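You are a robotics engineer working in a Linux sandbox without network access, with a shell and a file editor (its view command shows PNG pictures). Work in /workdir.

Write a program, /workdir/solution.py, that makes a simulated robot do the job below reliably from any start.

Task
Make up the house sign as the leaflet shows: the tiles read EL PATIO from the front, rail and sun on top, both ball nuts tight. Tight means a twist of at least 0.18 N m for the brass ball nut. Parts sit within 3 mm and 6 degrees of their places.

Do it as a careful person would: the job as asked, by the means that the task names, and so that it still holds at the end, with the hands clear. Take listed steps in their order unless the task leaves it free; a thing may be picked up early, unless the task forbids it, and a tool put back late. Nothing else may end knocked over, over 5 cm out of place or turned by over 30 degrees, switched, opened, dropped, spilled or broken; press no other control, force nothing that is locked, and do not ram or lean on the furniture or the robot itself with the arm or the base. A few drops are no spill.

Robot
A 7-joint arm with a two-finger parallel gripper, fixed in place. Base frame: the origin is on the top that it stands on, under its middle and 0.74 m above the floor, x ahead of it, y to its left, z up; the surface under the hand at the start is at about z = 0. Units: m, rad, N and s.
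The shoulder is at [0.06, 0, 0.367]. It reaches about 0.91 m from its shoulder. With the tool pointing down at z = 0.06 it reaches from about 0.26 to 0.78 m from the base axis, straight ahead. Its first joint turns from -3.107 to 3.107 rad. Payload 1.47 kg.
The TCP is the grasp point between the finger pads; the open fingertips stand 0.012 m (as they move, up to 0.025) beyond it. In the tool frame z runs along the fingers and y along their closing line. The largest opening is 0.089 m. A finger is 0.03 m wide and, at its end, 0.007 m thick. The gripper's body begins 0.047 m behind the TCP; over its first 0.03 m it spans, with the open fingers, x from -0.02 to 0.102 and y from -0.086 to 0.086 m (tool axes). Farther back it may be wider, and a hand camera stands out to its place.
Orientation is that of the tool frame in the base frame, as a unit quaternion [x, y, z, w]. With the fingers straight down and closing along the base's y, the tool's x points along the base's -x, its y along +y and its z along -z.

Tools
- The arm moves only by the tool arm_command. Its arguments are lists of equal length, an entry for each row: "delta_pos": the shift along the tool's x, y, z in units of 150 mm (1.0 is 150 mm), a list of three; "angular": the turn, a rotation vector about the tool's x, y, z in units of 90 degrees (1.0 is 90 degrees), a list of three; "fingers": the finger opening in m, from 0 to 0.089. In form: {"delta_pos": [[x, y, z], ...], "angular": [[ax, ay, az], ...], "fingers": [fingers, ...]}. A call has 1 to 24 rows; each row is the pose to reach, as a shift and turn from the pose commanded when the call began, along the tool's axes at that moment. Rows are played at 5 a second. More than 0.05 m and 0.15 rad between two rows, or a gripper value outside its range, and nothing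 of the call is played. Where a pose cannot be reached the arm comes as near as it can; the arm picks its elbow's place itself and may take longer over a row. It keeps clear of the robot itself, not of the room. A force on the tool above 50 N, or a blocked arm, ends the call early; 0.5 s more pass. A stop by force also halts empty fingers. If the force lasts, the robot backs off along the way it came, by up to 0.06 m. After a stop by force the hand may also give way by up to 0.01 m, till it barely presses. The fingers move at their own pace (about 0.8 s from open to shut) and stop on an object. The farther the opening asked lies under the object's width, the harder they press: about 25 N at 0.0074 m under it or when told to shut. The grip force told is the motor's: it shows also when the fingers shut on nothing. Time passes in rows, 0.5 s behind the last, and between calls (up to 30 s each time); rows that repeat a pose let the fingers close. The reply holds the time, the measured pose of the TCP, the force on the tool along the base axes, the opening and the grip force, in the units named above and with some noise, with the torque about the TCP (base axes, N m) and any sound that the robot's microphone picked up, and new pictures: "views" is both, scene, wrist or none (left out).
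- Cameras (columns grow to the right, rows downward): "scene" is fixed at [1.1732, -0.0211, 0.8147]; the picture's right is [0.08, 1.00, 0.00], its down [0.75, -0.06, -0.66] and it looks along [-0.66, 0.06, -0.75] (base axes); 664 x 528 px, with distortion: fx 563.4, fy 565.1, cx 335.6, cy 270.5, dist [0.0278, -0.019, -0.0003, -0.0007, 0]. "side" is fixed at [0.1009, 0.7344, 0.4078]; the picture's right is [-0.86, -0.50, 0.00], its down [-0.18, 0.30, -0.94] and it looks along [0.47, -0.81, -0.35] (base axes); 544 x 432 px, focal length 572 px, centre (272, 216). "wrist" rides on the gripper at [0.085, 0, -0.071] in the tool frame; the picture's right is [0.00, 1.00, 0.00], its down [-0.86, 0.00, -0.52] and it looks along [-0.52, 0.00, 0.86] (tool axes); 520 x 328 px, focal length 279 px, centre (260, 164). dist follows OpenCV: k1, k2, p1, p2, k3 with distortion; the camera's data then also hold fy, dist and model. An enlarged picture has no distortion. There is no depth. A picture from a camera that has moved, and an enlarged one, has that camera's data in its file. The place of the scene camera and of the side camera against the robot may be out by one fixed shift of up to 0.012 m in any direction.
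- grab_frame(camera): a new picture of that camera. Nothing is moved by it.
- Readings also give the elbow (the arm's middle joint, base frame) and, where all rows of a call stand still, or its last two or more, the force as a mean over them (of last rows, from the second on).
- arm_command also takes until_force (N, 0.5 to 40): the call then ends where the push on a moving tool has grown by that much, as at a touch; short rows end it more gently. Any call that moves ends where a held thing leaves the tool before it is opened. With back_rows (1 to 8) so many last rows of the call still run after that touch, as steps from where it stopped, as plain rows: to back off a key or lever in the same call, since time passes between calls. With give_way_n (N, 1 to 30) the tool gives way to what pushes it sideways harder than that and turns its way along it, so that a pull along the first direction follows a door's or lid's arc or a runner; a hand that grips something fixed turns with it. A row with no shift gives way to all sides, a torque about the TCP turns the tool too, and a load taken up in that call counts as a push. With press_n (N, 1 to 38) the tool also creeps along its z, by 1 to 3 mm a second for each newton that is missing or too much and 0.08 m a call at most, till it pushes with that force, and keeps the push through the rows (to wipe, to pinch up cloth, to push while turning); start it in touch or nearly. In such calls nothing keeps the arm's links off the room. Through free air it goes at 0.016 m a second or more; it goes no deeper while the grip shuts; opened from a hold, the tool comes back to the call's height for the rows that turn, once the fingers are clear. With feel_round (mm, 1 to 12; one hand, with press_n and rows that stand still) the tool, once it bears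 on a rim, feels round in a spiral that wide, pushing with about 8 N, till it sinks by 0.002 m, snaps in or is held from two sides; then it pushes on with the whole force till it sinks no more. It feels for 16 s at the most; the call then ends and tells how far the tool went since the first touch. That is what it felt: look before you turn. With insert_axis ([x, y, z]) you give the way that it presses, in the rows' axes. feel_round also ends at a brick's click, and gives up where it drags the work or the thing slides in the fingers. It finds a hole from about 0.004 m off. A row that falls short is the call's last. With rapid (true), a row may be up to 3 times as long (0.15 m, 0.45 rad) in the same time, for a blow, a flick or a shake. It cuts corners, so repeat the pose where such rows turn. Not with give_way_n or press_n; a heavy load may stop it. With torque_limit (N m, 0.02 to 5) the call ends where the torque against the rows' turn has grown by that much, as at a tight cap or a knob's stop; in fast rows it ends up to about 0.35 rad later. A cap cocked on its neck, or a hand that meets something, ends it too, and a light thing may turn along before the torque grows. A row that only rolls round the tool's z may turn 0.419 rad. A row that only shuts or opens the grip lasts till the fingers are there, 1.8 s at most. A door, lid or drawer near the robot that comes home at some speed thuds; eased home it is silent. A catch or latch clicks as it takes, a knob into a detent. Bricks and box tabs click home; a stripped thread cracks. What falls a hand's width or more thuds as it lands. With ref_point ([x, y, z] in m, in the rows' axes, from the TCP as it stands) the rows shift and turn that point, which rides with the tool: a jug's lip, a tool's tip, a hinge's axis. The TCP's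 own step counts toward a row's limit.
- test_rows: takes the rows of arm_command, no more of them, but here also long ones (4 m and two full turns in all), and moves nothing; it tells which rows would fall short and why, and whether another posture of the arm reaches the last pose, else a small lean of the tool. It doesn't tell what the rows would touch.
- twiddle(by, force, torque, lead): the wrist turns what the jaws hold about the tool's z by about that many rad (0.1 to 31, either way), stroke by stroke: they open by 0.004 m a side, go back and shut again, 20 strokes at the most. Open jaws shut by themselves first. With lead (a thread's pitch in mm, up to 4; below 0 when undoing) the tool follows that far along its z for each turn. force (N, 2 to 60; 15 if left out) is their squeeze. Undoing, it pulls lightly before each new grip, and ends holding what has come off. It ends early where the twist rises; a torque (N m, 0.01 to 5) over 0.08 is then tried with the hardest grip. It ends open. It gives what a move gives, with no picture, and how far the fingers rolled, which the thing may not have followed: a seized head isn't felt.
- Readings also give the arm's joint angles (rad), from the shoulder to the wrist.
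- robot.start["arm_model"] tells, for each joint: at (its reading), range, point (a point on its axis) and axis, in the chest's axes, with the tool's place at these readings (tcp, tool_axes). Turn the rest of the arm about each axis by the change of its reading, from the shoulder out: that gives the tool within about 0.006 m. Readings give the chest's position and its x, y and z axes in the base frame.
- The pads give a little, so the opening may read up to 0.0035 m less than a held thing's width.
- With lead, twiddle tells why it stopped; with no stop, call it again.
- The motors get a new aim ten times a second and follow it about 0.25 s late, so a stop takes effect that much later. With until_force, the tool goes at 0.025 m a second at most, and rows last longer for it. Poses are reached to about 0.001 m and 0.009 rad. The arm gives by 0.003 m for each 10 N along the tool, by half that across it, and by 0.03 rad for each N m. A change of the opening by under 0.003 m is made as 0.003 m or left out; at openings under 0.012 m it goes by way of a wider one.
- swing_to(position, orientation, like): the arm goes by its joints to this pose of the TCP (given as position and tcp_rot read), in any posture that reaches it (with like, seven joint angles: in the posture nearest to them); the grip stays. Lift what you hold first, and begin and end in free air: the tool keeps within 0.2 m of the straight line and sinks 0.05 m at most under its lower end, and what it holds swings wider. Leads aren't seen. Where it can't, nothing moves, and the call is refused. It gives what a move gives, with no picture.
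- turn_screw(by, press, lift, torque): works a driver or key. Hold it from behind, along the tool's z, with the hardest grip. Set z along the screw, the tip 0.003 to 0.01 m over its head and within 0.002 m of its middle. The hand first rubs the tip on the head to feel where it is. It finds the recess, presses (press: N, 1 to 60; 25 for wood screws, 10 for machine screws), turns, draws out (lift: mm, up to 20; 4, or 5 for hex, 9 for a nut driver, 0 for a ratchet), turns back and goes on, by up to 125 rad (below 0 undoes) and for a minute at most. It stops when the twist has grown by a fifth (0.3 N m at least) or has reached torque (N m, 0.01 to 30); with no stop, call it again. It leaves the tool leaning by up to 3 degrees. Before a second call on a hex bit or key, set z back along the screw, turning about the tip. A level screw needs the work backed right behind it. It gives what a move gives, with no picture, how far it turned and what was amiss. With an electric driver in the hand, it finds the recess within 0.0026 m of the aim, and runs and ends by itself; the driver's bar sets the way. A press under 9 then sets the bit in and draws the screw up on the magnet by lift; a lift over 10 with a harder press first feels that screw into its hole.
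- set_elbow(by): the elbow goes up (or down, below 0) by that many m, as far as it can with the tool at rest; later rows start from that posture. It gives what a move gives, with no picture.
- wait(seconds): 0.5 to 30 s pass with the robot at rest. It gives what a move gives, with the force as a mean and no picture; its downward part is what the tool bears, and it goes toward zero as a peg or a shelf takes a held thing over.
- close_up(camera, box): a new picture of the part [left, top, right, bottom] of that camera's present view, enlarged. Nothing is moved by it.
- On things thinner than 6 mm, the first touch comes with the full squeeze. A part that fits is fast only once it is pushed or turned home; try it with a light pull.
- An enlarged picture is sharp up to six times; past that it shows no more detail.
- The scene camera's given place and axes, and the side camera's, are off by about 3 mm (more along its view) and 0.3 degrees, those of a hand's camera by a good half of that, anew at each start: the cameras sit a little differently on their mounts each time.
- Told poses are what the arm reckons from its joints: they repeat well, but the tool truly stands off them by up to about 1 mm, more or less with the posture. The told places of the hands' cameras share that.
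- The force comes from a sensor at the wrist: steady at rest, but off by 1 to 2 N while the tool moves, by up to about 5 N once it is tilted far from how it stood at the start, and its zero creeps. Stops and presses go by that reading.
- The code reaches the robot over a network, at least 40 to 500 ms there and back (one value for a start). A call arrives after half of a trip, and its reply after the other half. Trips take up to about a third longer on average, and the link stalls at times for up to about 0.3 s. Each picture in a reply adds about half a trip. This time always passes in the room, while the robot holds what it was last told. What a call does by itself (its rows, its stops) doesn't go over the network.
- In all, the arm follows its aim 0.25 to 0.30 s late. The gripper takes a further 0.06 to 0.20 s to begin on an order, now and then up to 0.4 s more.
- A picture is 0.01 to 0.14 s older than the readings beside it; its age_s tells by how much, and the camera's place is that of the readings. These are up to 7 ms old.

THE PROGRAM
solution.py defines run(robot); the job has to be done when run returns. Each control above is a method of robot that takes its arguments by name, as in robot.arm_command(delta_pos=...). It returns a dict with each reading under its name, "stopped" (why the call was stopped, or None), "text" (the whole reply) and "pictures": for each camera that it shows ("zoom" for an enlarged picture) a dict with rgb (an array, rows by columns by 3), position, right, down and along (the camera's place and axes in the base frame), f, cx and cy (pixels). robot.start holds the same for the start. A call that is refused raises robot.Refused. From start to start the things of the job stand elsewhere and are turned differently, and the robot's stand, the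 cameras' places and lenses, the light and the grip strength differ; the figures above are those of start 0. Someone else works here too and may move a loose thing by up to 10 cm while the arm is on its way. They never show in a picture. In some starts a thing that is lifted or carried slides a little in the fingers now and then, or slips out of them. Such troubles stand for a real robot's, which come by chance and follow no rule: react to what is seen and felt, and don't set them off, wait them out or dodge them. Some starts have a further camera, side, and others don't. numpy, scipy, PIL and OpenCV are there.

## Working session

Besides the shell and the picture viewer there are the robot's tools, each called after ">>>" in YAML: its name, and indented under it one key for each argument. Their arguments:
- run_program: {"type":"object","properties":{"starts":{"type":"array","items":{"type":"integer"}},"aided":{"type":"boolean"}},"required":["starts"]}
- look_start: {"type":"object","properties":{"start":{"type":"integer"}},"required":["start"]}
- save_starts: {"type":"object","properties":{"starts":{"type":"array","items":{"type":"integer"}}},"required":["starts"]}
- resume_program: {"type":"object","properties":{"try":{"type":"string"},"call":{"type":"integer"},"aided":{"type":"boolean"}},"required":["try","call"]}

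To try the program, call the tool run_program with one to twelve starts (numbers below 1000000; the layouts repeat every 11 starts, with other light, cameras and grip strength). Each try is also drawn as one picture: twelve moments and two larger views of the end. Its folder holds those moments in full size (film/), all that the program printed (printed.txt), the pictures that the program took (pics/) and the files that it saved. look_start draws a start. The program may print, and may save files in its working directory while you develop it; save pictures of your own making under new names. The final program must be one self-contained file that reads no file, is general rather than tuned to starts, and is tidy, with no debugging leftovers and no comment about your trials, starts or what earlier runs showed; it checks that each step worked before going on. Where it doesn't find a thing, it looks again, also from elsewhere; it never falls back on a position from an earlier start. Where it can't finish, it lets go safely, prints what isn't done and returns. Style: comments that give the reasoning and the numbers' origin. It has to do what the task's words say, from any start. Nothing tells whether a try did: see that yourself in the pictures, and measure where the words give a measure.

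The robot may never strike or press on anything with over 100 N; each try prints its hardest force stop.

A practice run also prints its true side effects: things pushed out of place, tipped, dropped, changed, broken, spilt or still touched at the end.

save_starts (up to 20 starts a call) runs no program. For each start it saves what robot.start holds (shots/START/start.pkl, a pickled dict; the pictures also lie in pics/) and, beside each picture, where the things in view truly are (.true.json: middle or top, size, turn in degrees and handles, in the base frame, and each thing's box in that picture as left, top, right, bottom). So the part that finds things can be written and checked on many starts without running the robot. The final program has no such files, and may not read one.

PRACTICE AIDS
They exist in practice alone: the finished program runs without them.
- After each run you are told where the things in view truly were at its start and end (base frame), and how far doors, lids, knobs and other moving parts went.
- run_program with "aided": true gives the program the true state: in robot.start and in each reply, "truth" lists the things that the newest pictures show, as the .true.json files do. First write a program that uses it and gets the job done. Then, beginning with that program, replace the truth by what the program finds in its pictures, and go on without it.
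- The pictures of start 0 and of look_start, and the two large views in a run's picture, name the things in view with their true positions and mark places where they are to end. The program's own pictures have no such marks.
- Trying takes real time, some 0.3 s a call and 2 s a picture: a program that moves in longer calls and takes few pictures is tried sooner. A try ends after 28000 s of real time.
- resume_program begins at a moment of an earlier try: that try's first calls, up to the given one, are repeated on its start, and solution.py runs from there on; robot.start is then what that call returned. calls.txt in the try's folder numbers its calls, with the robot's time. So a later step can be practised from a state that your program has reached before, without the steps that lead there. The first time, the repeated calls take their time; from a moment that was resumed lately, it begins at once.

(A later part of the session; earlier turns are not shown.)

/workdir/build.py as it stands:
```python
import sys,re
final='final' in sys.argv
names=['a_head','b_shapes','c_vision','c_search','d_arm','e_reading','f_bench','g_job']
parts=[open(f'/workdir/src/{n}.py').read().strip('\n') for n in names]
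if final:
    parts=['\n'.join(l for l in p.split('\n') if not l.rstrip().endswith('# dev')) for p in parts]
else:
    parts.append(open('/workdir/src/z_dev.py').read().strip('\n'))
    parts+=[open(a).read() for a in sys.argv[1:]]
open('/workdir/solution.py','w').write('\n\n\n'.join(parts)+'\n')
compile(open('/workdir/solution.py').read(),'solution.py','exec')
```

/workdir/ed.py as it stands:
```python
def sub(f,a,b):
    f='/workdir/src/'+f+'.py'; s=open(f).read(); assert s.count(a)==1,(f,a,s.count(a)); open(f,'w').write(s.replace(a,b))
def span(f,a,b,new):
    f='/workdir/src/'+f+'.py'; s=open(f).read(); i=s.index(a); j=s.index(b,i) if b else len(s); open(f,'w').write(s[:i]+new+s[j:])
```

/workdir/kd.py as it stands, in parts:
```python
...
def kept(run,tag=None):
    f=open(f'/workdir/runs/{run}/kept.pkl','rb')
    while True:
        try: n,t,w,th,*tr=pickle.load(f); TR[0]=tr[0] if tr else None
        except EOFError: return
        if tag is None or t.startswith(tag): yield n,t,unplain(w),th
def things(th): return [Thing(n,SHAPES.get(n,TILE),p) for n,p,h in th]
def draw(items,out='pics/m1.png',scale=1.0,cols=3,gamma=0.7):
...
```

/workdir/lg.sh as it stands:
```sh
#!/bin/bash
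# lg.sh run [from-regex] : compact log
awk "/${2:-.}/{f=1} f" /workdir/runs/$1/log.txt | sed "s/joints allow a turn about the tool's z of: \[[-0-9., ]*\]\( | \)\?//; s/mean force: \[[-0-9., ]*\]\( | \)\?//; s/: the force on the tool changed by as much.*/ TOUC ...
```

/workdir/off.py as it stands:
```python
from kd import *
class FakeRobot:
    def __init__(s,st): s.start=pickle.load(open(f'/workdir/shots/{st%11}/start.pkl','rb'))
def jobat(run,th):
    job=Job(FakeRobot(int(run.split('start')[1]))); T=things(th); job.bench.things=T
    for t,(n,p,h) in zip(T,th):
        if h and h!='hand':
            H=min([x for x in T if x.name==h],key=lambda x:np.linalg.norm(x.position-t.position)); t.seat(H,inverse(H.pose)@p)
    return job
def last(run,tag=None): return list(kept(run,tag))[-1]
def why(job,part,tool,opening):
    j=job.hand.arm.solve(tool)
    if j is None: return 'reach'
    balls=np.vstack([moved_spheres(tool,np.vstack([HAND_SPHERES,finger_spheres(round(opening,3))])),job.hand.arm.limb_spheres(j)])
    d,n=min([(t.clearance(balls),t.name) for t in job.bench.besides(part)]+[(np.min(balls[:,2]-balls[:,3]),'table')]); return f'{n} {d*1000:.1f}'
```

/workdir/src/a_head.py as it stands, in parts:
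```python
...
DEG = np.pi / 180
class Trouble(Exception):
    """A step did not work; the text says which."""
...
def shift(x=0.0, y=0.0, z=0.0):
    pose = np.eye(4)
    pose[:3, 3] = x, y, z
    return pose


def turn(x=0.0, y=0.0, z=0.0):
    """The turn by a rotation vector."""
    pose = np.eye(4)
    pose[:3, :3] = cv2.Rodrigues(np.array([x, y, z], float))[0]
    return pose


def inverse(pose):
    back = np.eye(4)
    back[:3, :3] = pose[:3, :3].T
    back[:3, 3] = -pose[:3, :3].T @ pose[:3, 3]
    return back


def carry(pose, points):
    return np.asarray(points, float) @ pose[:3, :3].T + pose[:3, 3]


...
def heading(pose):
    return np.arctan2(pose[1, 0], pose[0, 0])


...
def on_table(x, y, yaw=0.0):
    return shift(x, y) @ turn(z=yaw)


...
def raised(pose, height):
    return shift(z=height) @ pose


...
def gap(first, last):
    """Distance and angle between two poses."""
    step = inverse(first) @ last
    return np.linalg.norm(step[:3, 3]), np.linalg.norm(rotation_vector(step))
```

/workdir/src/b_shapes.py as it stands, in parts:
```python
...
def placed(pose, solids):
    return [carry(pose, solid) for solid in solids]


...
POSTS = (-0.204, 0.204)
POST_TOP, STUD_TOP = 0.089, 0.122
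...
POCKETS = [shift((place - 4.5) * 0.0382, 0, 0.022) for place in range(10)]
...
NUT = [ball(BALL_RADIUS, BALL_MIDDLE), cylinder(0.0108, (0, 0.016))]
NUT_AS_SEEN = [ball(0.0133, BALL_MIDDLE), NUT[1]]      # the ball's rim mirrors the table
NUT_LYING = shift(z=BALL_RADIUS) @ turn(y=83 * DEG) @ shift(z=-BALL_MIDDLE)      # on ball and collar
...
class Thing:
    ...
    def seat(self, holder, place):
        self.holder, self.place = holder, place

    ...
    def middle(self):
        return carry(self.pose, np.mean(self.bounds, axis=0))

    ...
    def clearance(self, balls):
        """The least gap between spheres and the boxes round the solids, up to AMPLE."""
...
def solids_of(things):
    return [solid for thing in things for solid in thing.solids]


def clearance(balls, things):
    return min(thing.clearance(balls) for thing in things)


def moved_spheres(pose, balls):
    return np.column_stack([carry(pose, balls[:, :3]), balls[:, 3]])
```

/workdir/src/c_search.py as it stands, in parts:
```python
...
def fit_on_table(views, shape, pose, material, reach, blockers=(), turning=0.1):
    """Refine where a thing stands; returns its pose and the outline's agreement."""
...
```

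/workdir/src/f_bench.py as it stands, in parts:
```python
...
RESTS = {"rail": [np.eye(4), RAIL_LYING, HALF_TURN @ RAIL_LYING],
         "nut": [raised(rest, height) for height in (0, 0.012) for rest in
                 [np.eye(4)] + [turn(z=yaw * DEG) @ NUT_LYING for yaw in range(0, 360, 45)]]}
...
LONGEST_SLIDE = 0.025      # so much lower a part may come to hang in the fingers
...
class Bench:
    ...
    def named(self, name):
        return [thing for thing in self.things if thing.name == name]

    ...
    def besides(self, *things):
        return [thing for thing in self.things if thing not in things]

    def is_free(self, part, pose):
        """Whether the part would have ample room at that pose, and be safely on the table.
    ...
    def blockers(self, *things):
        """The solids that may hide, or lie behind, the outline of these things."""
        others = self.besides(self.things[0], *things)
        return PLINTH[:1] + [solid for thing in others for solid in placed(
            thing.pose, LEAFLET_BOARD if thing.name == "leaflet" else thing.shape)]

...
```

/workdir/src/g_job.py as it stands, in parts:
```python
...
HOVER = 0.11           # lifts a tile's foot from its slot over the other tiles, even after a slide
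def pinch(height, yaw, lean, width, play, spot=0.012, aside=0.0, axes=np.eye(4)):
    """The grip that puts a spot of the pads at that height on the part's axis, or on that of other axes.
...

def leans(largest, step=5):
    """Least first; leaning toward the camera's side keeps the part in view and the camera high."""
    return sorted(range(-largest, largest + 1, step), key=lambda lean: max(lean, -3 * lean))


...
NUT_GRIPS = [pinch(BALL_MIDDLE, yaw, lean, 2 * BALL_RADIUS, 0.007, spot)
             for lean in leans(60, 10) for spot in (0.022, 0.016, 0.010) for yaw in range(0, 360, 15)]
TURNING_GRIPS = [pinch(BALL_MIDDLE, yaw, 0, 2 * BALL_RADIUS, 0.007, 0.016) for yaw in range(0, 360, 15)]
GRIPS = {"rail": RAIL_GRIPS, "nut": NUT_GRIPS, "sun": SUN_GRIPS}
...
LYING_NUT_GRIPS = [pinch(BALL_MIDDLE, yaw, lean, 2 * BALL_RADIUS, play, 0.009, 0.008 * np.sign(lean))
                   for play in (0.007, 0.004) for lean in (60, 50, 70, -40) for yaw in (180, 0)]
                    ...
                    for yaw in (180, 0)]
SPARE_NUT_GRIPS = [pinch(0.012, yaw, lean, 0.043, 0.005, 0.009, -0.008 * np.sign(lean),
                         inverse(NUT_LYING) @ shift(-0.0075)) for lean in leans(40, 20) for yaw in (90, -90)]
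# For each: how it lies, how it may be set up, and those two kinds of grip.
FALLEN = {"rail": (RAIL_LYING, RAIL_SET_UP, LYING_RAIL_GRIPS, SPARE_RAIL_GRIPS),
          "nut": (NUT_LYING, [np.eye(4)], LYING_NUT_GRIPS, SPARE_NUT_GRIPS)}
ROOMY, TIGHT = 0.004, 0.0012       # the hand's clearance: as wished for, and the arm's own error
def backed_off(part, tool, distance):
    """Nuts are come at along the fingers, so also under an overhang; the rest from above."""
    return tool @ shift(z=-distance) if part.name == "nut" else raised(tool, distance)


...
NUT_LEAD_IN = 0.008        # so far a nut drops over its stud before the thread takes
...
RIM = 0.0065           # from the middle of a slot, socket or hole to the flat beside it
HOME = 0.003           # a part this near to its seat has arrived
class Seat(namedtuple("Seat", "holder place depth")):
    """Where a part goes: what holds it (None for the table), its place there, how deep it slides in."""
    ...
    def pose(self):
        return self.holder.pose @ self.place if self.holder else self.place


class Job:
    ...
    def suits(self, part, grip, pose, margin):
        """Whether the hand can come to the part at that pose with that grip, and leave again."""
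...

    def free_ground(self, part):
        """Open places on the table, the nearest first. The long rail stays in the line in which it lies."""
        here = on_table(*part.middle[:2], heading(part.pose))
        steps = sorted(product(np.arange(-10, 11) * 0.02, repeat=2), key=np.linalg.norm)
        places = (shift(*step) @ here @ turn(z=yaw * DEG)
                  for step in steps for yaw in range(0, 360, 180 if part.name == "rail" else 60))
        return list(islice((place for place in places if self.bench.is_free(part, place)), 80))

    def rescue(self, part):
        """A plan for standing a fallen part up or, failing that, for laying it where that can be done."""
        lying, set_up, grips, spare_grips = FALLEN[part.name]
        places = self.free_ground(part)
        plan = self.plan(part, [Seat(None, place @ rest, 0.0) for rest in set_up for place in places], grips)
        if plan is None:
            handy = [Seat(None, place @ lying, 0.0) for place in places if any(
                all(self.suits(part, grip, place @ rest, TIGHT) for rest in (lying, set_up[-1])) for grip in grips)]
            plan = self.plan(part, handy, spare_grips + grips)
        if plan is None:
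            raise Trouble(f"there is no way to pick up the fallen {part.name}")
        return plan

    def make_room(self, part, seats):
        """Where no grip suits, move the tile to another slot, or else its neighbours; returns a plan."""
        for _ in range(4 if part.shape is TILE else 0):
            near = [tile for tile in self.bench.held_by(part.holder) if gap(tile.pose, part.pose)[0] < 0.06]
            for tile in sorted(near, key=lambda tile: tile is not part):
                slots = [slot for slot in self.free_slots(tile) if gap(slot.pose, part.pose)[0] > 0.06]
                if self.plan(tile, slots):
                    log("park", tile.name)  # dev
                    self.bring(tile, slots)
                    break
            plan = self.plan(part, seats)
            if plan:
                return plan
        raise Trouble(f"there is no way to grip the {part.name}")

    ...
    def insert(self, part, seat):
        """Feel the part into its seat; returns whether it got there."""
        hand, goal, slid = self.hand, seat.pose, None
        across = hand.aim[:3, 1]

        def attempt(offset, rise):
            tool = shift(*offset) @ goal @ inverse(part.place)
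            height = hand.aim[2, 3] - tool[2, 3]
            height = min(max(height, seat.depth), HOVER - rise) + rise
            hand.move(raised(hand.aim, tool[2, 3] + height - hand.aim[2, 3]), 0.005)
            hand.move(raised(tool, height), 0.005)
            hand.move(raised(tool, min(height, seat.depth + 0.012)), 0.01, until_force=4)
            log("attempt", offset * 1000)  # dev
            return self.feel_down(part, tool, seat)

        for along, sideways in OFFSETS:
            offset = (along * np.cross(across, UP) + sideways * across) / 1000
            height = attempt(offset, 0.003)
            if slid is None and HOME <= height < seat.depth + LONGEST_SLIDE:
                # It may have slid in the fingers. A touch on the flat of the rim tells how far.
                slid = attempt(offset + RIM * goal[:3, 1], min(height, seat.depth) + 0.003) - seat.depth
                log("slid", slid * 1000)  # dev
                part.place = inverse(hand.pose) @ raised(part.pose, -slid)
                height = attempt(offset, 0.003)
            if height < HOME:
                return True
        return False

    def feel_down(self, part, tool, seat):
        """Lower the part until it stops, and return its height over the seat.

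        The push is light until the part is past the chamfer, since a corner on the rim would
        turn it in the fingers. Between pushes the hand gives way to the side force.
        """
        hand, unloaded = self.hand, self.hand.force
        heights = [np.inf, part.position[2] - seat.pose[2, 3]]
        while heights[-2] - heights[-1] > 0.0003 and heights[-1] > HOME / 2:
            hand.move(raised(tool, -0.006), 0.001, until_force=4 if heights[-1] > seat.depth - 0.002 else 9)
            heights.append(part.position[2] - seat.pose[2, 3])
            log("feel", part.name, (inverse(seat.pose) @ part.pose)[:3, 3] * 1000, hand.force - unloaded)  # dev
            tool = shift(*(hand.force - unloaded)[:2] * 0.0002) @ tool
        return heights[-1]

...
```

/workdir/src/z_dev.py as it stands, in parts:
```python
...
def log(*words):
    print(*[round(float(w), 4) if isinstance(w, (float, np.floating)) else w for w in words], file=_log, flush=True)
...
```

View /workdir/pics/m1.png

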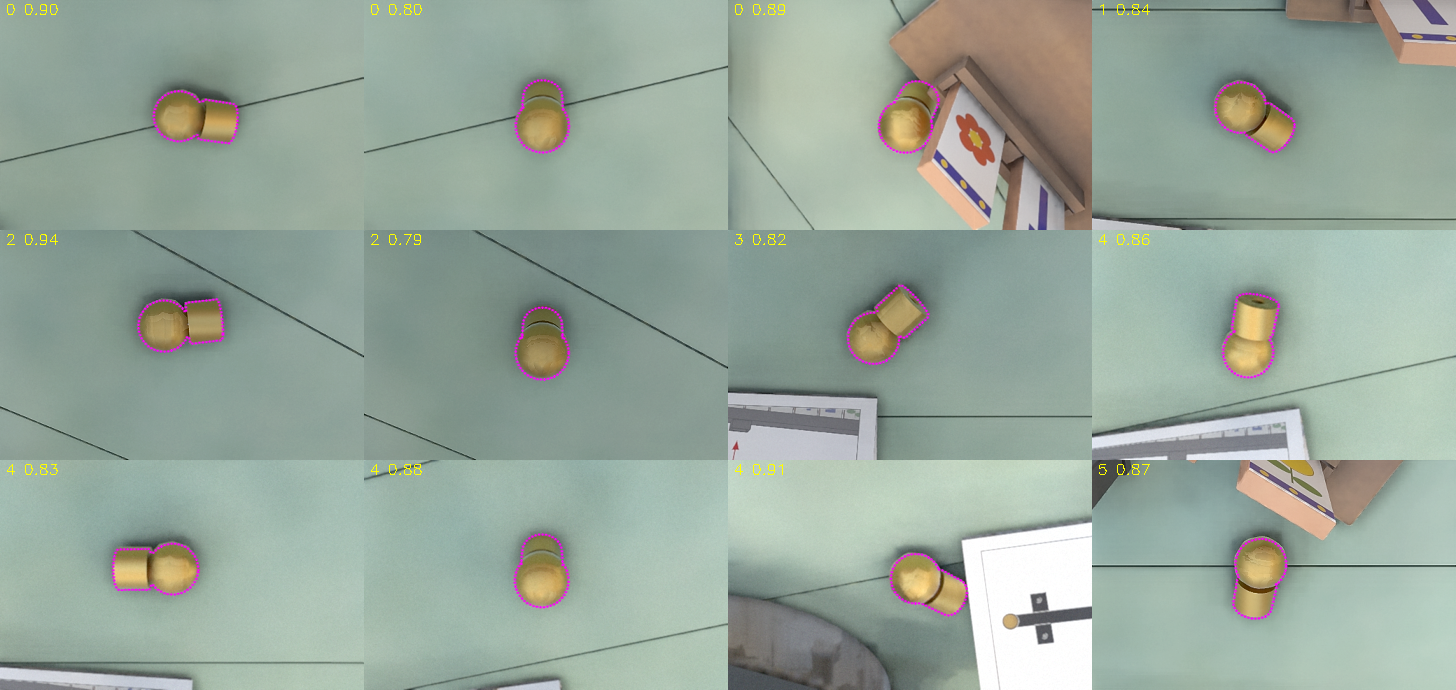

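```bash
cd /workdir && cat > t_a.py <<'E'
from off import *
def whyall(job,part,g,pose):
    for d,o in [(0,g.width)]+[(d,g.opening) for d in (0,0.015,0.04,HOVER)]:
        w=why(job,part,backed_off(part,pose@g.pose,d),o)
        if w=='reach' or float(w.split()[-1])<1.1: return w.replace(' ','')+f'@{d}'
    return 'OK'
for s in (0,1,3,4,5):
    run=f'016_start{s}'
    n,t,(views,p),th=last(run,'settle nut')
    job=jobat(run,th); b=job.bench; nut=min(b.named('nut'),key=lambda n:gap(n.pose,p)[0]); b.first_solids=solids_of(b.things[1:])
    fits=[fit_on_table(views,NUT_AS_SEEN,p@r,golden,0.015,b.blockers(nut)) for r in RESTS['nut']]
    nut.place=max(fits,key=lambda f:f[1])[0]
    print(run,nut.middle, 'clear',clearance(moved_spheres(nut.pose,nut.spheres),b.besides(nut)))
    if nut.upright:
        from collections import Counter
        print(Counter(whyall(job,nut,g,nut.pose).split('-')[0].split('@')[0] for g in NUT_GRIPS)); continue
    print(' L',[whyall(job,nut,g,nut.pose) for g in LYING_NUT_GRIPS[8:]])
    print(' S',[whyall(job,nut,g,nut.pose) for g in SPARE_NUT_GRIPS])
    P=job.free_ground(nut); print(len(P),gap(P[-1],nut.pose)[0], sum(any(all(job.suits(nut,g,p@r,TIGHT) for r in (NUT_LYING,np.eye(4))) for g in LYING_NUT_GRIPS) for p in P))
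E
python3 t_a.py;  ./lg.sh 016_start2 'settle nut .*0.0215' 200 | grep -v "OFF house" | grep -v '^travel' | sed -E 's/ M \[[^]]*\]//; s/ q \[[^]]*\]//' | head -60
```

```text
016_start0 [0.2452 0.1314 0.0215] clear 0.0
Counter({'reach': 472, 'tile': 221, 'plinth': 97, 'table': 70, 'tilestand': 53, 'frame': 10, 'rail': 8, 'tile0.8': 3, 'tilestand1.0': 1, 'leaflet': 1})
016_start1 [ 0.5431 -0.2241  0.0131] clear 0.03
 L ['reach@0', 'rail-5.1@0.015', 'reach@0', 'rail-0.1@0.015', 'reach@0', 'OK', 'rail-10.8@0', 'table-191.5@0']
 S ['OK', 'tile-7.4@0', 'tile0.4@0', 'OK', 'tile-18.4@0', 'leaflet-64.3@0', 'leaflet-2.8@0', 'tile-18.0@0', 'reach@0', 'tile-13.5@0']
80 0.06561950483155754 0
016_start3 [ 0.5957 -0.2987  0.0131] clear 0.021487873570364455
 L ['reach@0', 'leaflet-28.3@0', 'reach@0', 'leaflet-38.4@0', 'reach@0', 'leaflet-15.4@0', 'leaflet-95.1@0', 'table-191.4@0']
 S ['OK', 'OK', 'OK', 'OK', 'tile-7.8@0', 'reach@0', 'OK', 'OK', 'reach@0', 'tile-7.8@0']
80 0.08689431667970678 0
016_start4 [ 0.1819 -0.0494  0.0131] clear -0.0008588263428542242
 L ['reach@0', 'plinth-23.4@0', 'reach@0', 'plinth-20.4@0', 'reach@0', 'plinth-26.0@0', 'reach@0', 'table-191.5@0']
 S ['reach@0', 'reach@0', 'reach@0', 'reach@0', 'reach@0', 'reach@0', 'reach@0', 'reach@0', 'reach@0', 'leaflet-31.7@0']
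80 0.13265971201687557 0
016_start5 [ 0.6604 -0.3308  0.0131] clear 0.022798746467731487
 L ['reach@0', 'reach@0', 'reach@0', 'reach@0', 'reach@0', 'tile-4.3@0', 'reach@0', 'reach@0']
 S ['tile-4.7@0', 'tile-4.7@0', 'reach@0', 'tile-3.0@0', 'reach@0', 'rail-15.5@0', 'tile-3.0@0', 'reach@0', 'rail-15.5@0', 'reach@0']
80 0.045459620850251604 0
settle nut [0.79 0.12 0.19 0.19 0.14 0.09 0.23 0.15 0.13 0.28 0.37 0.33 0.38 0.35 0.39 0.27 0.31 0.3 ] [ 0.6237 -0.4661  0.0215] [0. 0. 1.]
grip nut [3.1296 0.     0.2738] [-0.0005  0.      0.0317] 0.028 [ 0.6968 -0.2012  0.114 ]
  [180] arm_c t317.6 n2  [0.5842, -0.4869, 0.1652] F [0.1, 0.2, -0.5] o 0.0889 
  [181] swing t321.6 n0  [0.605, -0.4643, 0.1404] F [0.1, 0.3, -0.4] o 0.0889 
refine nut 0.9735 [ 0.6247 -0.4654  0.    ] -1.2671
  [184] arm_c t324.9 n2  [0.605, -0.4644, 0.1402] F [0.1, 0.1, -0.7] o 0.0422 
  [185] arm_c t325.8 n1  [0.6049, -0.4649, 0.1399] F [-0.2, 0.5, -0.8] o 0.0422 
  [186] arm_c t330.9 n11 {'until_force': 6} [0.6244, -0.4651, 0.0314] F [0.2, -0.2, -0.8] o 0.0422 
  [187] arm_c t332.3 n2  [0.6243, -0.4652, 0.0316] F [-0.1, 0.6, -0.6] o 0.0274 
   TRUE HELD brass ball nut [0.623, -0.466, 0.022] err [-1.5  0.7 -0.6] yaw -152.0 -2 tilt 0
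  [190] arm_c t336.2 n5  [0.6207, -0.4656, 0.0525] F [-0.2, 0.7, 1.2] o 0.0274 
  [191] arm_c t338.7 n5  [0.6058, -0.4649, 0.1403] F [0.1, 0.3, -1.4] o 0.0274 
  [192] swing t342.9 n0  [0.6972, -0.2005, 0.2554] F [0.8, -0.1, -1.6] o 0.0274 
   TRUE HELD brass ball nut [0.698, -0.202, 0.226] err [-3.3 -1.7 19.3] yaw 73.0 -135 tilt 11
  [195] arm_c t348.7 n9 {'until_force': 4} [0.6972, -0.2013, 0.1753] F [-0.5, 0.4, 0.1] o 0.0274 stopped in row 9 TOUCH
attempt [0. 0. 0.]
  [196] arm_c t350.3 n24 {'until_force': 4} [0.6973, -0.2012, 0.1753] F [-0.2, 0.3, 0.1] o 0.0274 stopped in row 5 TOUCH
feel nut [-0.0043  0.3512 29.9003] [ 0.3 -0.1  0. ]
  [197] arm_c t351.6 n3  [0.6972, -0.2009, 0.1862] F [0.3, -0.2, -1.5] o 0.0274 
  [198] arm_c t352.8 n2  [0.7019, -0.2057, 0.1864] F [0.4, 0.1, -1.1] o 0.0274 
  [199] arm_c t354.3 n3 {'until_force': 4} [0.7028, -0.2062, 0.1658] F [2.3, -1.3, -0.3] o 0.0274 
attempt [ 4.5994 -4.593   0.    ]
  [200] arm_c t357.3 n24 {'until_force': 4} [0.7031, -0.2072, 0.1596] F [3.3, -1.8, -1.0] o 0.0274 stopped in row 12 TOUCH
feel nut [-0.0006  9.1662 14.2017] [ 1.  -0.5 -0.7]
  [201] arm_c t359.1 n21 {'until_force': 4} [0.703, -0.2072, 0.1597] F [3.8, -2.1, -1.3] o 0.0274 stopped in row 5 TOUCH
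feel nut [ 0.0916  9.1596 14.3027] [ 1.5 -0.8 -1. ]
slid 6.3027
  [202] arm_c t359.9 n1  [0.7022, -0.2071, 0.1624] F [3.9, -2.8, -1.8] o 0.0274 
  [203] arm_c t361.0 n2  [0.7, -0.2055, 0.1653] F [8.6, -6.4, -1.1] o 0.027 
  [204] arm_c t362.2 n1 {'until_force': 4} [0.6993, -0.2051, 0.1652] F [1.1, -0.6, -1.0] o 0.0274 stopped in row 1 TOUCH
attempt [0. 0. 0.]
  [205] arm_c t364.1 n20 {'until_force': 4} [0.7008, -0.2056, 0.163] F [1.2, -0.7, -0.5] o 0.0274 stopped in row 6 TOUCH
feel nut [ 0.4824  6.004  11.2969] [ 0.1 -0.1  0.5]
  [206] arm_c t365.6 n19 {'until_force': 4} [0.7003, -0.2059, 0.1636] F [1.1, -0.8, -0.1] o 0.0274 stopped in row 4 TOUCH
feel nut [ 1.0595  5.6946 11.8973] [ 0.  -0.2  0.9]
  [207] arm_c t366.5 n1  [0.7002, -0.2048, 0.1666] F [0.8, -0.1, -1.3] o 0.0274 
  [208] arm_c t367.6 n2  [0.7008, -0.2023, 0.1696] F [3.0, -3.7, 0.1] o 0.0274 
  [209] arm_c t368.8 n1 {'until_force': 4} [0.7007, -0.2014, 0.1694] F [1.4, -0.4, -0.9] o 0.0274 stopped in row 1 TOUCH
attempt [2.1198 2.1228 0.    ]
  [210] arm_c t370.9 n24 {'until_force': 4} [0.7011, -0.2023, 0.1661] F [2.3, -1.8, -1.0] o 0.0274 stopped in row 7 TOUCH
feel nut [-1.9486  4.1487 14.3986] [ 0.9 -1.4 -0.1]
  [211] arm_c t373.2 n21 {'until_force': 4} [0.7012, -0.2023, 0.1652] F [2.8, -1.5, -0.8] o 0.0274 stopped in row 8 TOUCH
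feel nut [-2.2426  4.4812 13.5002] [ 1.4 -1.1  0.1]
  [212] arm_c t375.1 n20 {'until_force': 4} [0.7011, -0.2024, 0.1644] F [1.5, -0.9, -0.5] o 0.0274 stopped in row 6 TOUCH
feel nut [-2.038   4.6181 12.7026] [ 0.1 -0.5  0.4]
  [213] arm_c t376.9 n19 {'until_force': 4} [0.7009, -0.2023, 0.1646] F [2.8, -1.8, -1.0] o 0.0274 stopped in row 6 TOUCH
feel nut [-2.0147  4.4784 12.9038] [ 1.4 -1.4 -0.1]
  [214] arm_c t377.8 n1  [0.7008, -0.2014, 0.1673] F [3.0, -1.6, -0.8] o 0.0274 
  [215] arm_c t378.9 n2  [0.6974, -0.2035, 0.1692] F [4.6, -2.0, 0.2] o 0.0274 
attempt [-2.1198 -2.1228  0.    ]
  [216] arm_c t381.6 n23 {'until_force': 4} [0.6978, -0.2053, 0.1644] F [1.8, -0.9, -0.8] o 0.0274 stopped in row 10 TOUCH
feel nut [ 1.9835  5.0354 12.7219] [-2.8  1.1 -1. ]
  [217] arm_c t383.7 n20 {'until_force': 4} [0.6989, -0.2061, 0.1626] F [2.8, -1.4, -0.2] o 0.0274 stopped in row 7 TOUCH
feel nut [ 1.7883  6.2181 10.9163] [-1.8  0.6 -0.4]
  [218] arm_c t385.5 n18 {'until_force': 4} [0.699, -0.2058, 0.1634] F [2.0, -1.7, -0.6] o 0.0274 stopped in row 6 TOUCH
feel nut [ 1.6785  5.5246 11.7021] [-2.6  0.3 -0.8]
  [219] arm_c t386.4 n1  [0.698, -0.2054, 0.1659] F [2.5, -1.9, -1.1] o 0.0274 
  [220] arm_c t387.6 n2  [0.6986, -0.2039, 0.1699] F [6.6, -6.4, 0.3] o 0.0274 
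  [221] arm_c t388.8 n1 {'until_force': 4} [0.6977, -0.2019, 0.1704] F [2.1, -0.4, -0.6] o 0.0274 stopped in row 1 TOUCH
attempt [-1.4152  1.4132  0.    ]
```

```bash
cd /workdir && cat > t_a.py <<'E'
from off import *
import glob
it=[]
for run in ['016_start2','011_start31','015_start33','015_start34','015_start39','015_start49','016_start4']:
    for n,t,(v,p),th in kept(run,'held nut'):
        if abs((v.tool@p)[2,2])>0.9 and (v.tool@p)[2,3]>0.15: it.append((v,placed(v.tool@p,NUT_AS_SEEN),[],run[4:]))
draw(it[:12],scale=0.7,cols=4)
E
python3 t_a.py
```

```text
(no output)
```

View /workdir/pics/m1.png

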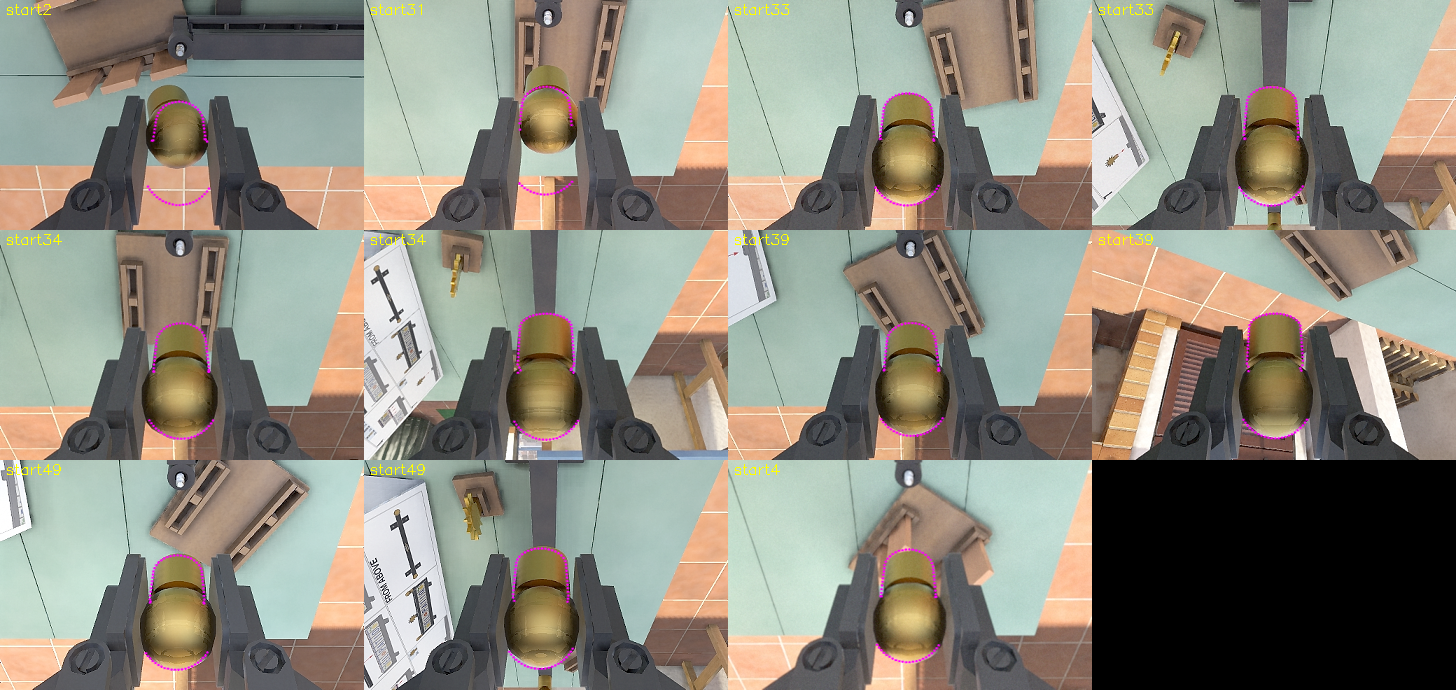

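```bash
cd /workdir && python3 - <<'E'
from ed import *
span('g_job','SPARE_NUT_GRIPS =','# For each: how','''SPARE_NUT_GRIPS = [across_lying_nut(way + yaw, lean) for lean in leans(50, 10)
                   for yaw in (0, 90, 75, -75, 60, -60, 45, -45, 30, -30) for way in (0, 180)]
''')
sub('g_job','def leans(','''def across_lying_nut(yaw, lean):
    """The grip on the two points that stand out farthest toward the pads, which stop just over the table."""
    axes = inverse(NUT_LYING) @ turn(z=yaw * DEG)
    points = carry(inverse(axes), np.vstack(NUT))
    first, last = points[points[:, 1].argmin()], points[points[:, 1].argmax()]
    return pinch(0.012, 0, lean, last[1] - first[1], 0.004, 0.0075, -0.008 * np.sign(lean),
                 axes @ shift(*(first + last)[:2] / 2))


def leans(''')
span('g_job','    def free_ground','    def make_room','''    def free_ground(self, part):
        """Open places on the table, the nearest first. The long rail stays in the line in which it lies."""
        here = on_table(*part.middle[:2], heading(part.pose))
        spacing, yaws = (0.02, (0, 180)) if part.name == "rail" else (0.05, range(0, 360, 60))
        steps = sorted(product(np.arange(-9, 10) * spacing, repeat=2), key=np.linalg.norm)
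        places = (shift(*step) @ here @ turn(z=yaw * DEG) for step in steps for yaw in yaws)
        return (place for place in places if self.bench.is_free(part, place))

    def rescue(self, part):
        """A plan for standing a fallen part up or, failing that, for laying it where that can be done."""
        lying, set_up, grips, spare_grips = FALLEN[part.name]
        places = list(islice(self.free_ground(part), 80))
        plan = self.plan(part, [Seat(None, place @ rest, 0.0) for rest in set_up for place in places], grips)
        if plan is None:
            handy = (Seat(None, place @ lying, 0.0) for place in self.free_ground(part) if any(
                all(self.suits(part, grip, place @ rest, TIGHT) for rest in (set_up[-1], lying)) for grip in grips[:6]))
            plan = self.plan(part, list(islice(handy, 20)), spare_grips)
        if plan is None:
            raise Trouble(f"there is no way to pick up the fallen {part.name}")
        return plan

''')
span('g_job','            if slid is None and HOME <=','    def feel_down','''            if slid is None and HOME <= height < seat.depth + LONGEST_SLIDE:
                # It may have slid in the fingers. A touch on the flat of the rim tells how far.
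                if part.name != "nut" or height < seat.depth + HOME:
                    height = attempt(offset + RIM * goal[:3, 1], min(height, seat.depth) + 0.003)
                slid = height - seat.depth
                log("slid", slid * 1000)  # dev
                part.place = inverse(hand.pose) @ raised(part.pose, -slid)
                if part.name == "nut" and slid > HOME:      # a ball that slides also turns
                    return False
                height = attempt(offset, 0.003)
            if height < HOME:
                return height > -HOME        # or else it went down beside its place
        return False

''')
E
cat > t_nut.py <<'E'
from off import *
import time,sys
from collections import Counter
R='013_start33 013_start34 013_start35 013_start36 013_start48 013_start38 013_start39 013_start40 013_start41 013_start42 013_start43'.split()
rng=np.random.default_rng(int(sys.argv[1])); ALL=LYING_NUT_GRIPS+SPARE_NUT_GRIPS
for run in R:
    K=[k for k in kept(run,'face')]; job=jobat(run,K[-1][3]); b=job.bench; tiles=b.named('tile'); frame,=b.named('frame'); rail,=b.named('rail')
    b.first_solids=solids_of(b.things[1:])
    for t,p in zip(tiles,POCKETS): t.seat(frame,p)
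    rail.seat(frame,shift(z=POST_TOP)); out=[]
    for nut in b.named('nut'):
      p0=nut.pose
      for k in range(3):
        while True:
            nut.place=on_table(*(p0[:2,3]+rng.normal(0,0.05,2)),rng.uniform(0,6.28))@NUT_LYING
            if clearance(moved_spheres(nut.pose,nut.spheres),b.besides(nut))>-0.002: break
        t0=time.time(); o=''; m=nut.middle; c=min((t.clearance(moved_spheres(nut.pose,nut.spheres)),t.name) for t in b.besides(nut))
        try:
          for _ in range(3):
            if nut.upright: break
            g,s=job.rescue(nut); o+=f"g{[i for i,x in enumerate(ALL) if x is g][0]} "; nut.place=s.pose
          if not job.plan(nut,[Seat(frame, shift(x, 0, STUD_TOP - NUT_LEAD_IN) @ turn(z=yaw * DEG), NUT_LEAD_IN) for x in POSTS[:1] for yaw in range(0, 360, 30)]): o+='NOSEAT '
        except Trouble: o+=f'NONE {m[:2].round(2)} {c[1]} {c[0]*1000:.0f} '
        out.append(o+f'{time.time()-t0:.0f}s')
      nut.place=p0
    print(run[9:],' | '.join(out),flush=True)
E
(timeout 570 python3 t_nut.py 1 > /tmp/n1.txt 2>&1 &) ; timeout 570 python3 t_nut.py 2 > /tmp/n2.txt 2>&1; sleep 5; cat /tmp/n1.txt /tmp/n2.txt
```

```text
33 NONE [0.16 0.16] frame 30 15s | g157 g1 19s | g77 g1 20s | g19 g1 24s | g1 0s | g18 g1 22s
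34 g1 1s | g3 1s | g91 g1 12s | g82 g1 24s | g9 1s | g18 g1 25s
35 g18 g1 13s | NONE [0.38 0.09] frame 4 20s | g28 g1 13s | g16 g1 28s | g18 g1 30s | g16 g1 26s
36 NONE [0.19 0.02] frame 30 15s | NONE [ 0.15 -0.06] plinth 20 23s | g178 g1 12s | g21 g1 22s | g17 g1 16s | g17 g1 15s
48 g179 g1 12s | g169 g1 10s | NONE [0.15 0.04] plinth 11 12s | g19 g1 19s | g16 g1 22s | g17 g1 19s
33 g3 1s | NONE [0.1  0.21] frame 30 16s | g79 g1 17s | g16 g1 29s | g17 g1 23s | g1 1s
34 g179 g1 17s | g160 g1 21s | NONE [0.14 0.12] plinth 6 18s | g20 g1 26s | g16 g1 30s | g17 g1 18s
35 g9 1s | g28 g1 23s | g1 1s | g44 g3 30s | g16 g1 32s | g16 g1 35s
36 g76 g1 10s | NONE [ 0.18 -0.02] frame 30 16s | NONE [ 0.18 -0.03] leaflet 22 13s | g1 3s | g17 g1 18s | g17 g1 13s
48 NONE [0.15 0.03] plinth 20 11s | NONE [0.12 0.14] plinth 13 8s | g1 1s | g6 2s | g57 g1 19s | g1 0s
38 g158 g1 13s | g182 g1 13s | g164 g1 12s | g16 g1 12s | g16 g1 16s | g16 g1 13s
```

```bash
cd /workdir && python3 - <<'E'
from ed import *
sub('g_job','for lean in leans(50, 10)\n','for lean in leans(60, 10)\n')
E
sed '/^def _no_tiles/,$d' x_drop.py > x_drop2.py && python3 build.py x_drop2.py && cp -r src bak/src_017
```

```text
(no output)
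```

>>> run_program:
  starts: [6,7,8,9,10,11]
  aided: true

```text
start 6: the program ran to its end; ended at 1141 s after 574 calls; force stops 0; side effects: none; picture: runs/017_start6/film.png
truly, at the start (base frame, m): lemon tile middle [0.72, -0.393, 0.05], turned 162.0 degrees; letter e tile middle [0.303, 0.247, 0.05], turned 112.0 degrees; letter l tile middle [0.773, -0.315, 0.05], turned 162.0 degrees; flower tile middle [0.229, 0.19, 0.05], turned 112.0 degrees; letter p tile middle [0.34, 0.154, 0.05], turned 112.0 degrees; letter a tile middle [0.725, -0.3, 0.05], turned 162.0 degrees; letter t tile middle [0.247, 0.144, 0.05], turned 112.0 degrees; letter i tile middle [0.673, -0.377, 0.05], turned 162.0 degrees; letter o tile middle [0.678, -0.284, 0.05], turned 162.0 degrees; lemon tile middle [0.321, 0.2, 0.05], turned 112.0 degrees; top rail middle [0.564, -0.026, 0.016], turned -32.0 degrees; sun crest middle [0.229, -0.069, 0.044], turned 163.0 degrees; brass ball nut middle [0.596, -0.422, 0.022], turned 57.0 degrees; brass ball nut middle [0.204, 0.082, 0.022], turned 130.0 degrees; house sign leaflet middle [0.368, -0.391, 0.133], turned 135.0 degrees; crest stand middle [0.229, -0.069, 0.013], turned 163.0 degrees
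truly, at the end (base frame, m): lemon tile middle [0.358, -0.005, 0.06], turned 135.0 degrees; letter e tile middle [0.576, -0.222, 0.06], turned 135.0 degrees; letter l tile middle [0.549, -0.195, 0.06], turned 135.0 degrees; flower tile middle [0.521, -0.168, 0.06], turned 135.0 degrees; letter p tile middle [0.494, -0.141, 0.06], turned 135.0 degrees; letter a tile middle [0.467, -0.114, 0.06], turned 135.0 degrees; letter t tile middle [0.44, -0.087, 0.06], turned 135.0 degrees; letter i tile middle [0.413, -0.06, 0.06], turned 135.0 degrees; letter o tile middle [0.386, -0.032, 0.06], turned 135.0 degrees; lemon tile middle [0.603, -0.25, 0.06], turned 135.0 degrees; top rail middle [0.481, -0.127, 0.105], turned 135.0 degrees; sun crest middle [0.229, -0.069, 0.044], turned 163.0 degrees; brass ball nut middle [0.625, -0.271, 0.128], turned -76.0 degrees; brass ball nut middle [0.251, 0.05, 0.013], turned -167.0 degrees; tile stand middle [0.279, 0.184, 0.013], turned 112.0 degrees; crest stand middle [0.229, -0.069, 0.013], turned 163.0 degrees
The rail is tried again: TEST drop.
The nut is tried again: TEST drop.
The nut is tried again: TEST drop.
Stopped: there is no clear way for the arm. Not done: nut, sun.
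real 1001 cpu 55 calls 574

start 7: the program ran to its end; ended at 1316 s after 603 calls; force stops 0; side effects: none; picture: runs/017_start7/film.png
truly, at the start (base frame, m): lemon tile middle [0.712, -0.342, 0.05], turned 142.0 degrees; letter e tile middle [0.286, 0.298, 0.05], turned 113.0 degrees; letter l tile middle [0.787, -0.286, 0.05], turned 142.0 degrees; flower tile middle [0.213, 0.24, 0.05], turned 113.0 degrees; letter p tile middle [0.325, 0.205, 0.05], turned 113.0 degrees; letter a tile middle [0.747, -0.255, 0.05], turned 142.0 degrees; letter t tile middle [0.232, 0.194, 0.05], turned 113.0 degrees; letter i tile middle [0.673, -0.311, 0.05], turned 142.0 degrees; letter o tile middle [0.708, -0.225, 0.05], turned 142.0 degrees; lemon tile middle [0.306, 0.252, 0.05], turned 113.0 degrees; top rail middle [0.582, 0.031, 0.016], turned -57.0 degrees; sun crest middle [0.295, -0.086, 0.044], turned 116.0 degrees; brass ball nut middle [0.557, -0.316, 0.022], turned 111.0 degrees; brass ball nut middle [0.229, 0.003, 0.022], turned 155.0 degrees; house sign leaflet middle [0.254, -0.306, 0.133], turned 124.0 degrees; crest stand middle [0.295, -0.086, 0.013], turned 116.0 degrees
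truly, at the end (base frame, m): lemon tile middle [0.359, 0.066, 0.06], turned 135.0 degrees; letter e tile middle [0.576, -0.151, 0.06], turned 135.0 degrees; letter l tile middle [0.549, -0.124, 0.06], turned 135.0 degrees; flower tile middle [0.522, -0.097, 0.06], turned 135.0 degrees; letter p tile middle [0.494, -0.069, 0.06], turned 135.0 degrees; letter a tile middle [0.467, -0.042, 0.06], turned 135.0 degrees; letter t tile middle [0.44, -0.016, 0.06], turned 135.0 degrees; letter i tile middle [0.413, 0.012, 0.06], turned 135.0 degrees; letter o tile middle [0.386, 0.039, 0.06], turned 135.0 degrees; lemon tile middle [0.603, -0.178, 0.06], turned 135.0 degrees; top rail middle [0.481, -0.056, 0.105], turned 135.0 degrees; sun crest middle [0.295, -0.086, 0.044], turned 116.0 degrees; brass ball nut middle [0.625, -0.201, 0.128], turned -67.0 degrees; brass ball nut middle [0.218, -0.062, 0.018], turned 141.0 degrees; crest stand middle [0.295, -0.086, 0.013], turned 116.0 degrees; house sign leaflet middle [0.254, -0.307, 0.133], turned 125.0 degrees
The rail is tried again: TEST drop.
The rail is tried again: it slipped.
The nut is tried again: it slipped.
The nut is tried again: TEST drop.
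The nut is tried again: TEST drop.
Stopped: there is no way to pick up the fallen nut. Not done: nut, sun.
real 1065 cpu 87 calls 603

start 8: the program ran to its end; ended at 994 s after 524 calls; force stops 0; side effects: none; picture: runs/017_start8/film.png
truly, at the start (base frame, m): lemon tile middle [0.653, -0.391, 0.05], turned 150.0 degrees; letter e tile middle [0.27, 0.22, 0.05], turned 128.0 degrees; letter l tile middle [0.72, -0.325, 0.05], turned 150.0 degrees; flower tile middle [0.215, 0.145, 0.05], turned 128.0 degrees; letter p tile middle [0.332, 0.141, 0.05], turned 128.0 degrees; letter a tile middle [0.677, -0.3, 0.05], turned 150.0 degrees; letter t tile middle [0.246, 0.105, 0.05], turned 128.0 degrees; letter i tile middle [0.61, -0.366, 0.05], turned 150.0 degrees; letter o tile middle [0.633, -0.275, 0.05], turned 150.0 degrees; lemon tile middle [0.301, 0.181, 0.05], turned 128.0 degrees; top rail middle [0.572, -0.082, 0.016], turned 134.0 degrees; sun crest middle [0.231, -0.102, 0.044], turned 153.0 degrees; brass ball nut middle [0.485, -0.516, 0.022], turned 136.0 degrees; brass ball nut middle [0.191, 0.052, 0.022], turned 155.0 degrees; crest stand middle [0.231, -0.102, 0.013], turned 153.0 degrees; house sign leaflet middle [0.264, -0.377, 0.133], turned 133.0 degrees
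truly, at the end (base frame, m): lemon tile middle [0.323, -0.041, 0.06], turned 135.0 degrees; letter e tile middle [0.54, -0.258, 0.06], turned 135.0 degrees; letter l tile middle [0.513, -0.231, 0.06], turned 135.0 degrees; flower tile middle [0.486, -0.203, 0.06], turned 135.0 degrees; letter p tile middle [0.459, -0.176, 0.06], turned 135.0 degrees; letter a tile middle [0.431, -0.149, 0.06], turned 135.0 degrees; letter t tile middle [0.405, -0.122, 0.06], turned 135.0 degrees; letter i tile middle [0.378, -0.095, 0.06], turned 135.0 degrees; letter o tile middle [0.35, -0.068, 0.06], turned 135.0 degrees; lemon tile middle [0.568, -0.286, 0.06], turned 135.0 degrees; top rail middle [0.445, -0.163, 0.105], turned 135.0 degrees; sun crest middle [0.231, -0.102, 0.044], turned 153.0 degrees; brass ball nut middle [0.59, -0.307, 0.128], turned 138.0 degrees; brass ball nut middle [0.166, 0.135, 0.013], turned -144.0 degrees; tile stand middle [0.265, 0.152, 0.013], turned 128.0 degrees; crest stand middle [0.231, -0.102, 0.013], turned 153.0 degrees
The rail is tried again: TEST drop.
The nut is tried again: TEST drop.
The nut is tried again: the fingers missed it.
The nut is tried again: TEST drop.
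Stopped: there is no clear way for the arm. Not done: nut, sun.
real 881 cpu 40 calls 523

start 9: the program ran to its end; ended at 894 s after 461 calls; force stops 0; side effects: none; picture: runs/017_start9/film.png
truly, at the start (base frame, m): lemon tile middle [0.723, -0.334, 0.05], turned 131.0 degrees; letter e tile middle [0.294, 0.237, 0.05], turned 128.0 degrees; letter l tile middle [0.807, -0.293, 0.05], turned 131.0 degrees; flower tile middle [0.239, 0.162, 0.05], turned 128.0 degrees; letter p tile middle [0.356, 0.158, 0.05], turned 128.0 degrees; letter a tile middle [0.774, -0.256, 0.05], turned 131.0 degrees; letter t tile middle [0.27, 0.122, 0.05], turned 128.0 degrees; letter i tile middle [0.69, -0.296, 0.05], turned 131.0 degrees; letter o tile middle [0.741, -0.218, 0.05], turned 131.0 degrees; lemon tile middle [0.325, 0.197, 0.05], turned 128.0 degrees; top rail middle [0.574, 0.062, 0.016], turned 141.0 degrees; sun crest middle [0.343, -0.047, 0.044], turned 129.0 degrees; brass ball nut middle [0.567, -0.285, 0.022], turned 68.0 degrees; brass ball nut middle [0.241, 0.069, 0.022], turned 122.0 degrees; tile stand middle [0.29, 0.17, 0.013], turned 128.0 degrees
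truly, at the end (base frame, m): lemon tile middle [0.394, 0.031, 0.06], turned 135.0 degrees; letter e tile middle [0.611, -0.187, 0.06], turned 135.0 degrees; letter l tile middle [0.584, -0.159, 0.06], turned 135.0 degrees; flower tile middle [0.557, -0.132, 0.06], turned 135.0 degrees; letter p tile middle [0.53, -0.105, 0.06], turned 135.0 degrees; letter a tile middle [0.502, -0.078, 0.06], turned 135.0 degrees; letter t tile middle [0.476, -0.051, 0.06], turned 135.0 degrees; letter i tile middle [0.449, -0.024, 0.06], turned 135.0 degrees; letter o tile middle [0.421, 0.003, 0.06], turned 135.0 degrees; lemon tile middle [0.639, -0.214, 0.06], turned 135.0 degrees; top rail middle [0.517, -0.091, 0.105], turned 135.0 degrees; sun crest middle [0.343, -0.047, 0.044], turned 129.0 degrees; brass ball nut middle [0.66, -0.236, 0.128], turned -164.0 degrees; brass ball nut middle [0.292, -0.07, 0.013], turned -157.0 degrees; tile stand middle [0.29, 0.17, 0.013], turned 128.0 degrees; crest stand middle [0.343, -0.047, 0.013], turned 129.0 degrees
The rail is tried again: TEST drop.
The nut is tried again: TEST drop.
The nut is tried again: TEST drop.
Stopped: there is no clear way for the arm. Not done: nut, sun.
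real 796 cpu 30 calls 461

start 10: the program ran to its end; ended at 1021 s after 487 calls; force stops 0; side effects: none; picture: runs/017_start10/film.png
truly, at the start (base frame, m): lemon tile middle [0.751, -0.325, 0.05], turned 151.0 degrees; letter e tile middle [0.246, 0.235, 0.05], turned 158.0 degrees; letter l tile middle [0.816, -0.259, 0.05], turned 151.0 degrees; flower tile middle [0.235, 0.143, 0.05], turned 158.0 degrees; letter p tile middle [0.339, 0.198, 0.05], turned 158.0 degrees; letter a tile middle [0.773, -0.235, 0.05], turned 151.0 degrees; letter t tile middle [0.282, 0.124, 0.05], turned 158.0 degrees; letter i tile middle [0.707, -0.301, 0.05], turned 151.0 degrees; letter o tile middle [0.729, -0.21, 0.05], turned 151.0 degrees; lemon tile middle [0.292, 0.217, 0.05], turned 158.0 degrees; top rail middle [0.68, -0.043, 0.016], turned -46.0 degrees; sun crest middle [0.254, -0.085, 0.044], turned 135.0 degrees; brass ball nut middle [0.538, -0.341, 0.022], turned 118.0 degrees; brass ball nut middle [0.333, -0.024, 0.022], turned 153.0 degrees; crest stand middle [0.254, -0.085, 0.013], turned 135.0 degrees; tile stand middle [0.275, 0.175, 0.013], turned 158.0 degrees
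truly, at the end (base frame, m): lemon tile middle [0.394, 0.03, 0.06], turned 135.0 degrees; letter e tile middle [0.611, -0.187, 0.06], turned 135.0 degrees; letter l tile middle [0.584, -0.16, 0.06], turned 135.0 degrees; flower tile middle [0.557, -0.133, 0.06], turned 135.0 degrees; letter p tile middle [0.53, -0.106, 0.06], turned 135.0 degrees; letter a tile middle [0.503, -0.078, 0.06], turned 135.0 degrees; letter t tile middle [0.476, -0.051, 0.06], turned 135.0 degrees; letter i tile middle [0.448, -0.024, 0.06], turned 135.0 degrees; letter o tile middle [0.421, 0.003, 0.06], turned 135.0 degrees; lemon tile middle [0.639, -0.214, 0.06], turned 135.0 degrees; top rail middle [0.516, -0.092, 0.105], turned -45.0 degrees; sun crest middle [0.254, -0.085, 0.044], turned 135.0 degrees; brass ball nut middle [0.66, -0.236, 0.128], turned 158.0 degrees; brass ball nut middle [0.33, -0.019, 0.022], turned 149.0 degrees; crest stand middle [0.254, -0.085, 0.013], turned 135.0 degrees; tile stand middle [0.275, 0.175, 0.013], turned 158.0 degrees
The rail is tried again: TEST drop.
The nut is tried again: TEST drop.
The nut is tried again: TEST drop.
Stopped: there is no clear way for the arm. Not done: nut, sun.
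real 916 cpu 32 calls 487

start 11: the program ran to its end; ended at 616 s after 347 calls; force stops 0; side effects: none; picture: runs/017_start11/film.png
truly, at the start (base frame, m): lemon tile middle [0.787, -0.217, 0.05], turned 150.0 degrees; letter e tile middle [0.303, 0.238, 0.05], turned 147.0 degrees; letter l tile middle [0.854, -0.151, 0.05], turned 150.0 degrees; flower tile middle [0.276, 0.149, 0.05], turned 147.0 degrees; letter p tile middle [0.388, 0.185, 0.05], turned 147.0 degrees; letter a tile middle [0.811, -0.126, 0.05], turned 150.0 degrees; letter t tile middle [0.318, 0.122, 0.05], turned 147.0 degrees; letter i tile middle [0.744, -0.192, 0.05], turned 150.0 degrees; letter o tile middle [0.767, -0.101, 0.05], turned 150.0 degrees; lemon tile middle [0.345, 0.211, 0.05], turned 147.0 degrees; top rail middle [0.509, 0.161, 0.016], turned 134.0 degrees; sun crest middle [0.368, -0.041, 0.044], turned 107.0 degrees; brass ball nut middle [0.575, -0.337, 0.022], turned 173.0 degrees; brass ball nut middle [0.221, 0.114, 0.022], turned 166.0 degrees; crest stand middle [0.368, -0.041, 0.013], turned 107.0 degrees; tile stand middle [0.321, 0.174, 0.013], turned 147.0 degrees
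truly, at the end (base frame, m): lemon tile middle [0.394, 0.101, 0.06], turned 135.0 degrees; letter e tile middle [0.611, -0.116, 0.06], turned 135.0 degrees; letter l tile middle [0.584, -0.089, 0.06], turned 135.0 degrees; flower tile middle [0.557, -0.062, 0.06], turned 135.0 degrees; letter p tile middle [0.53, -0.034, 0.06], turned 135.0 degrees; letter a tile middle [0.502, -0.007, 0.06], turned 135.0 degrees; letter t tile middle [0.475, 0.019, 0.06], turned 135.0 degrees; letter i tile middle [0.448, 0.046, 0.06], turned 135.0 degrees; letter o tile middle [0.421, 0.074, 0.06], turned 135.0 degrees; lemon tile middle [0.638, -0.143, 0.06], turned 135.0 degrees; top rail middle [0.475, 0.127, 0.011], turned 132.0 degrees; sun crest middle [0.368, -0.041, 0.044], turned 107.0 degrees; brass ball nut middle [0.575, -0.337, 0.022], turned 173.0 degrees; brass ball nut middle [0.221, 0.114, 0.022], turned 166.0 degrees; crest stand middle [0.368, -0.041, 0.013], turned 107.0 degrees; tile stand middle [0.32, 0.172, 0.013], turned 147.0 degrees
The rail is tried again: TEST drop.
Stopped: there is no way to pick up the fallen rail. Not done: rail, nut, nut, sun.
real 517 cpu 22 calls 347
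```

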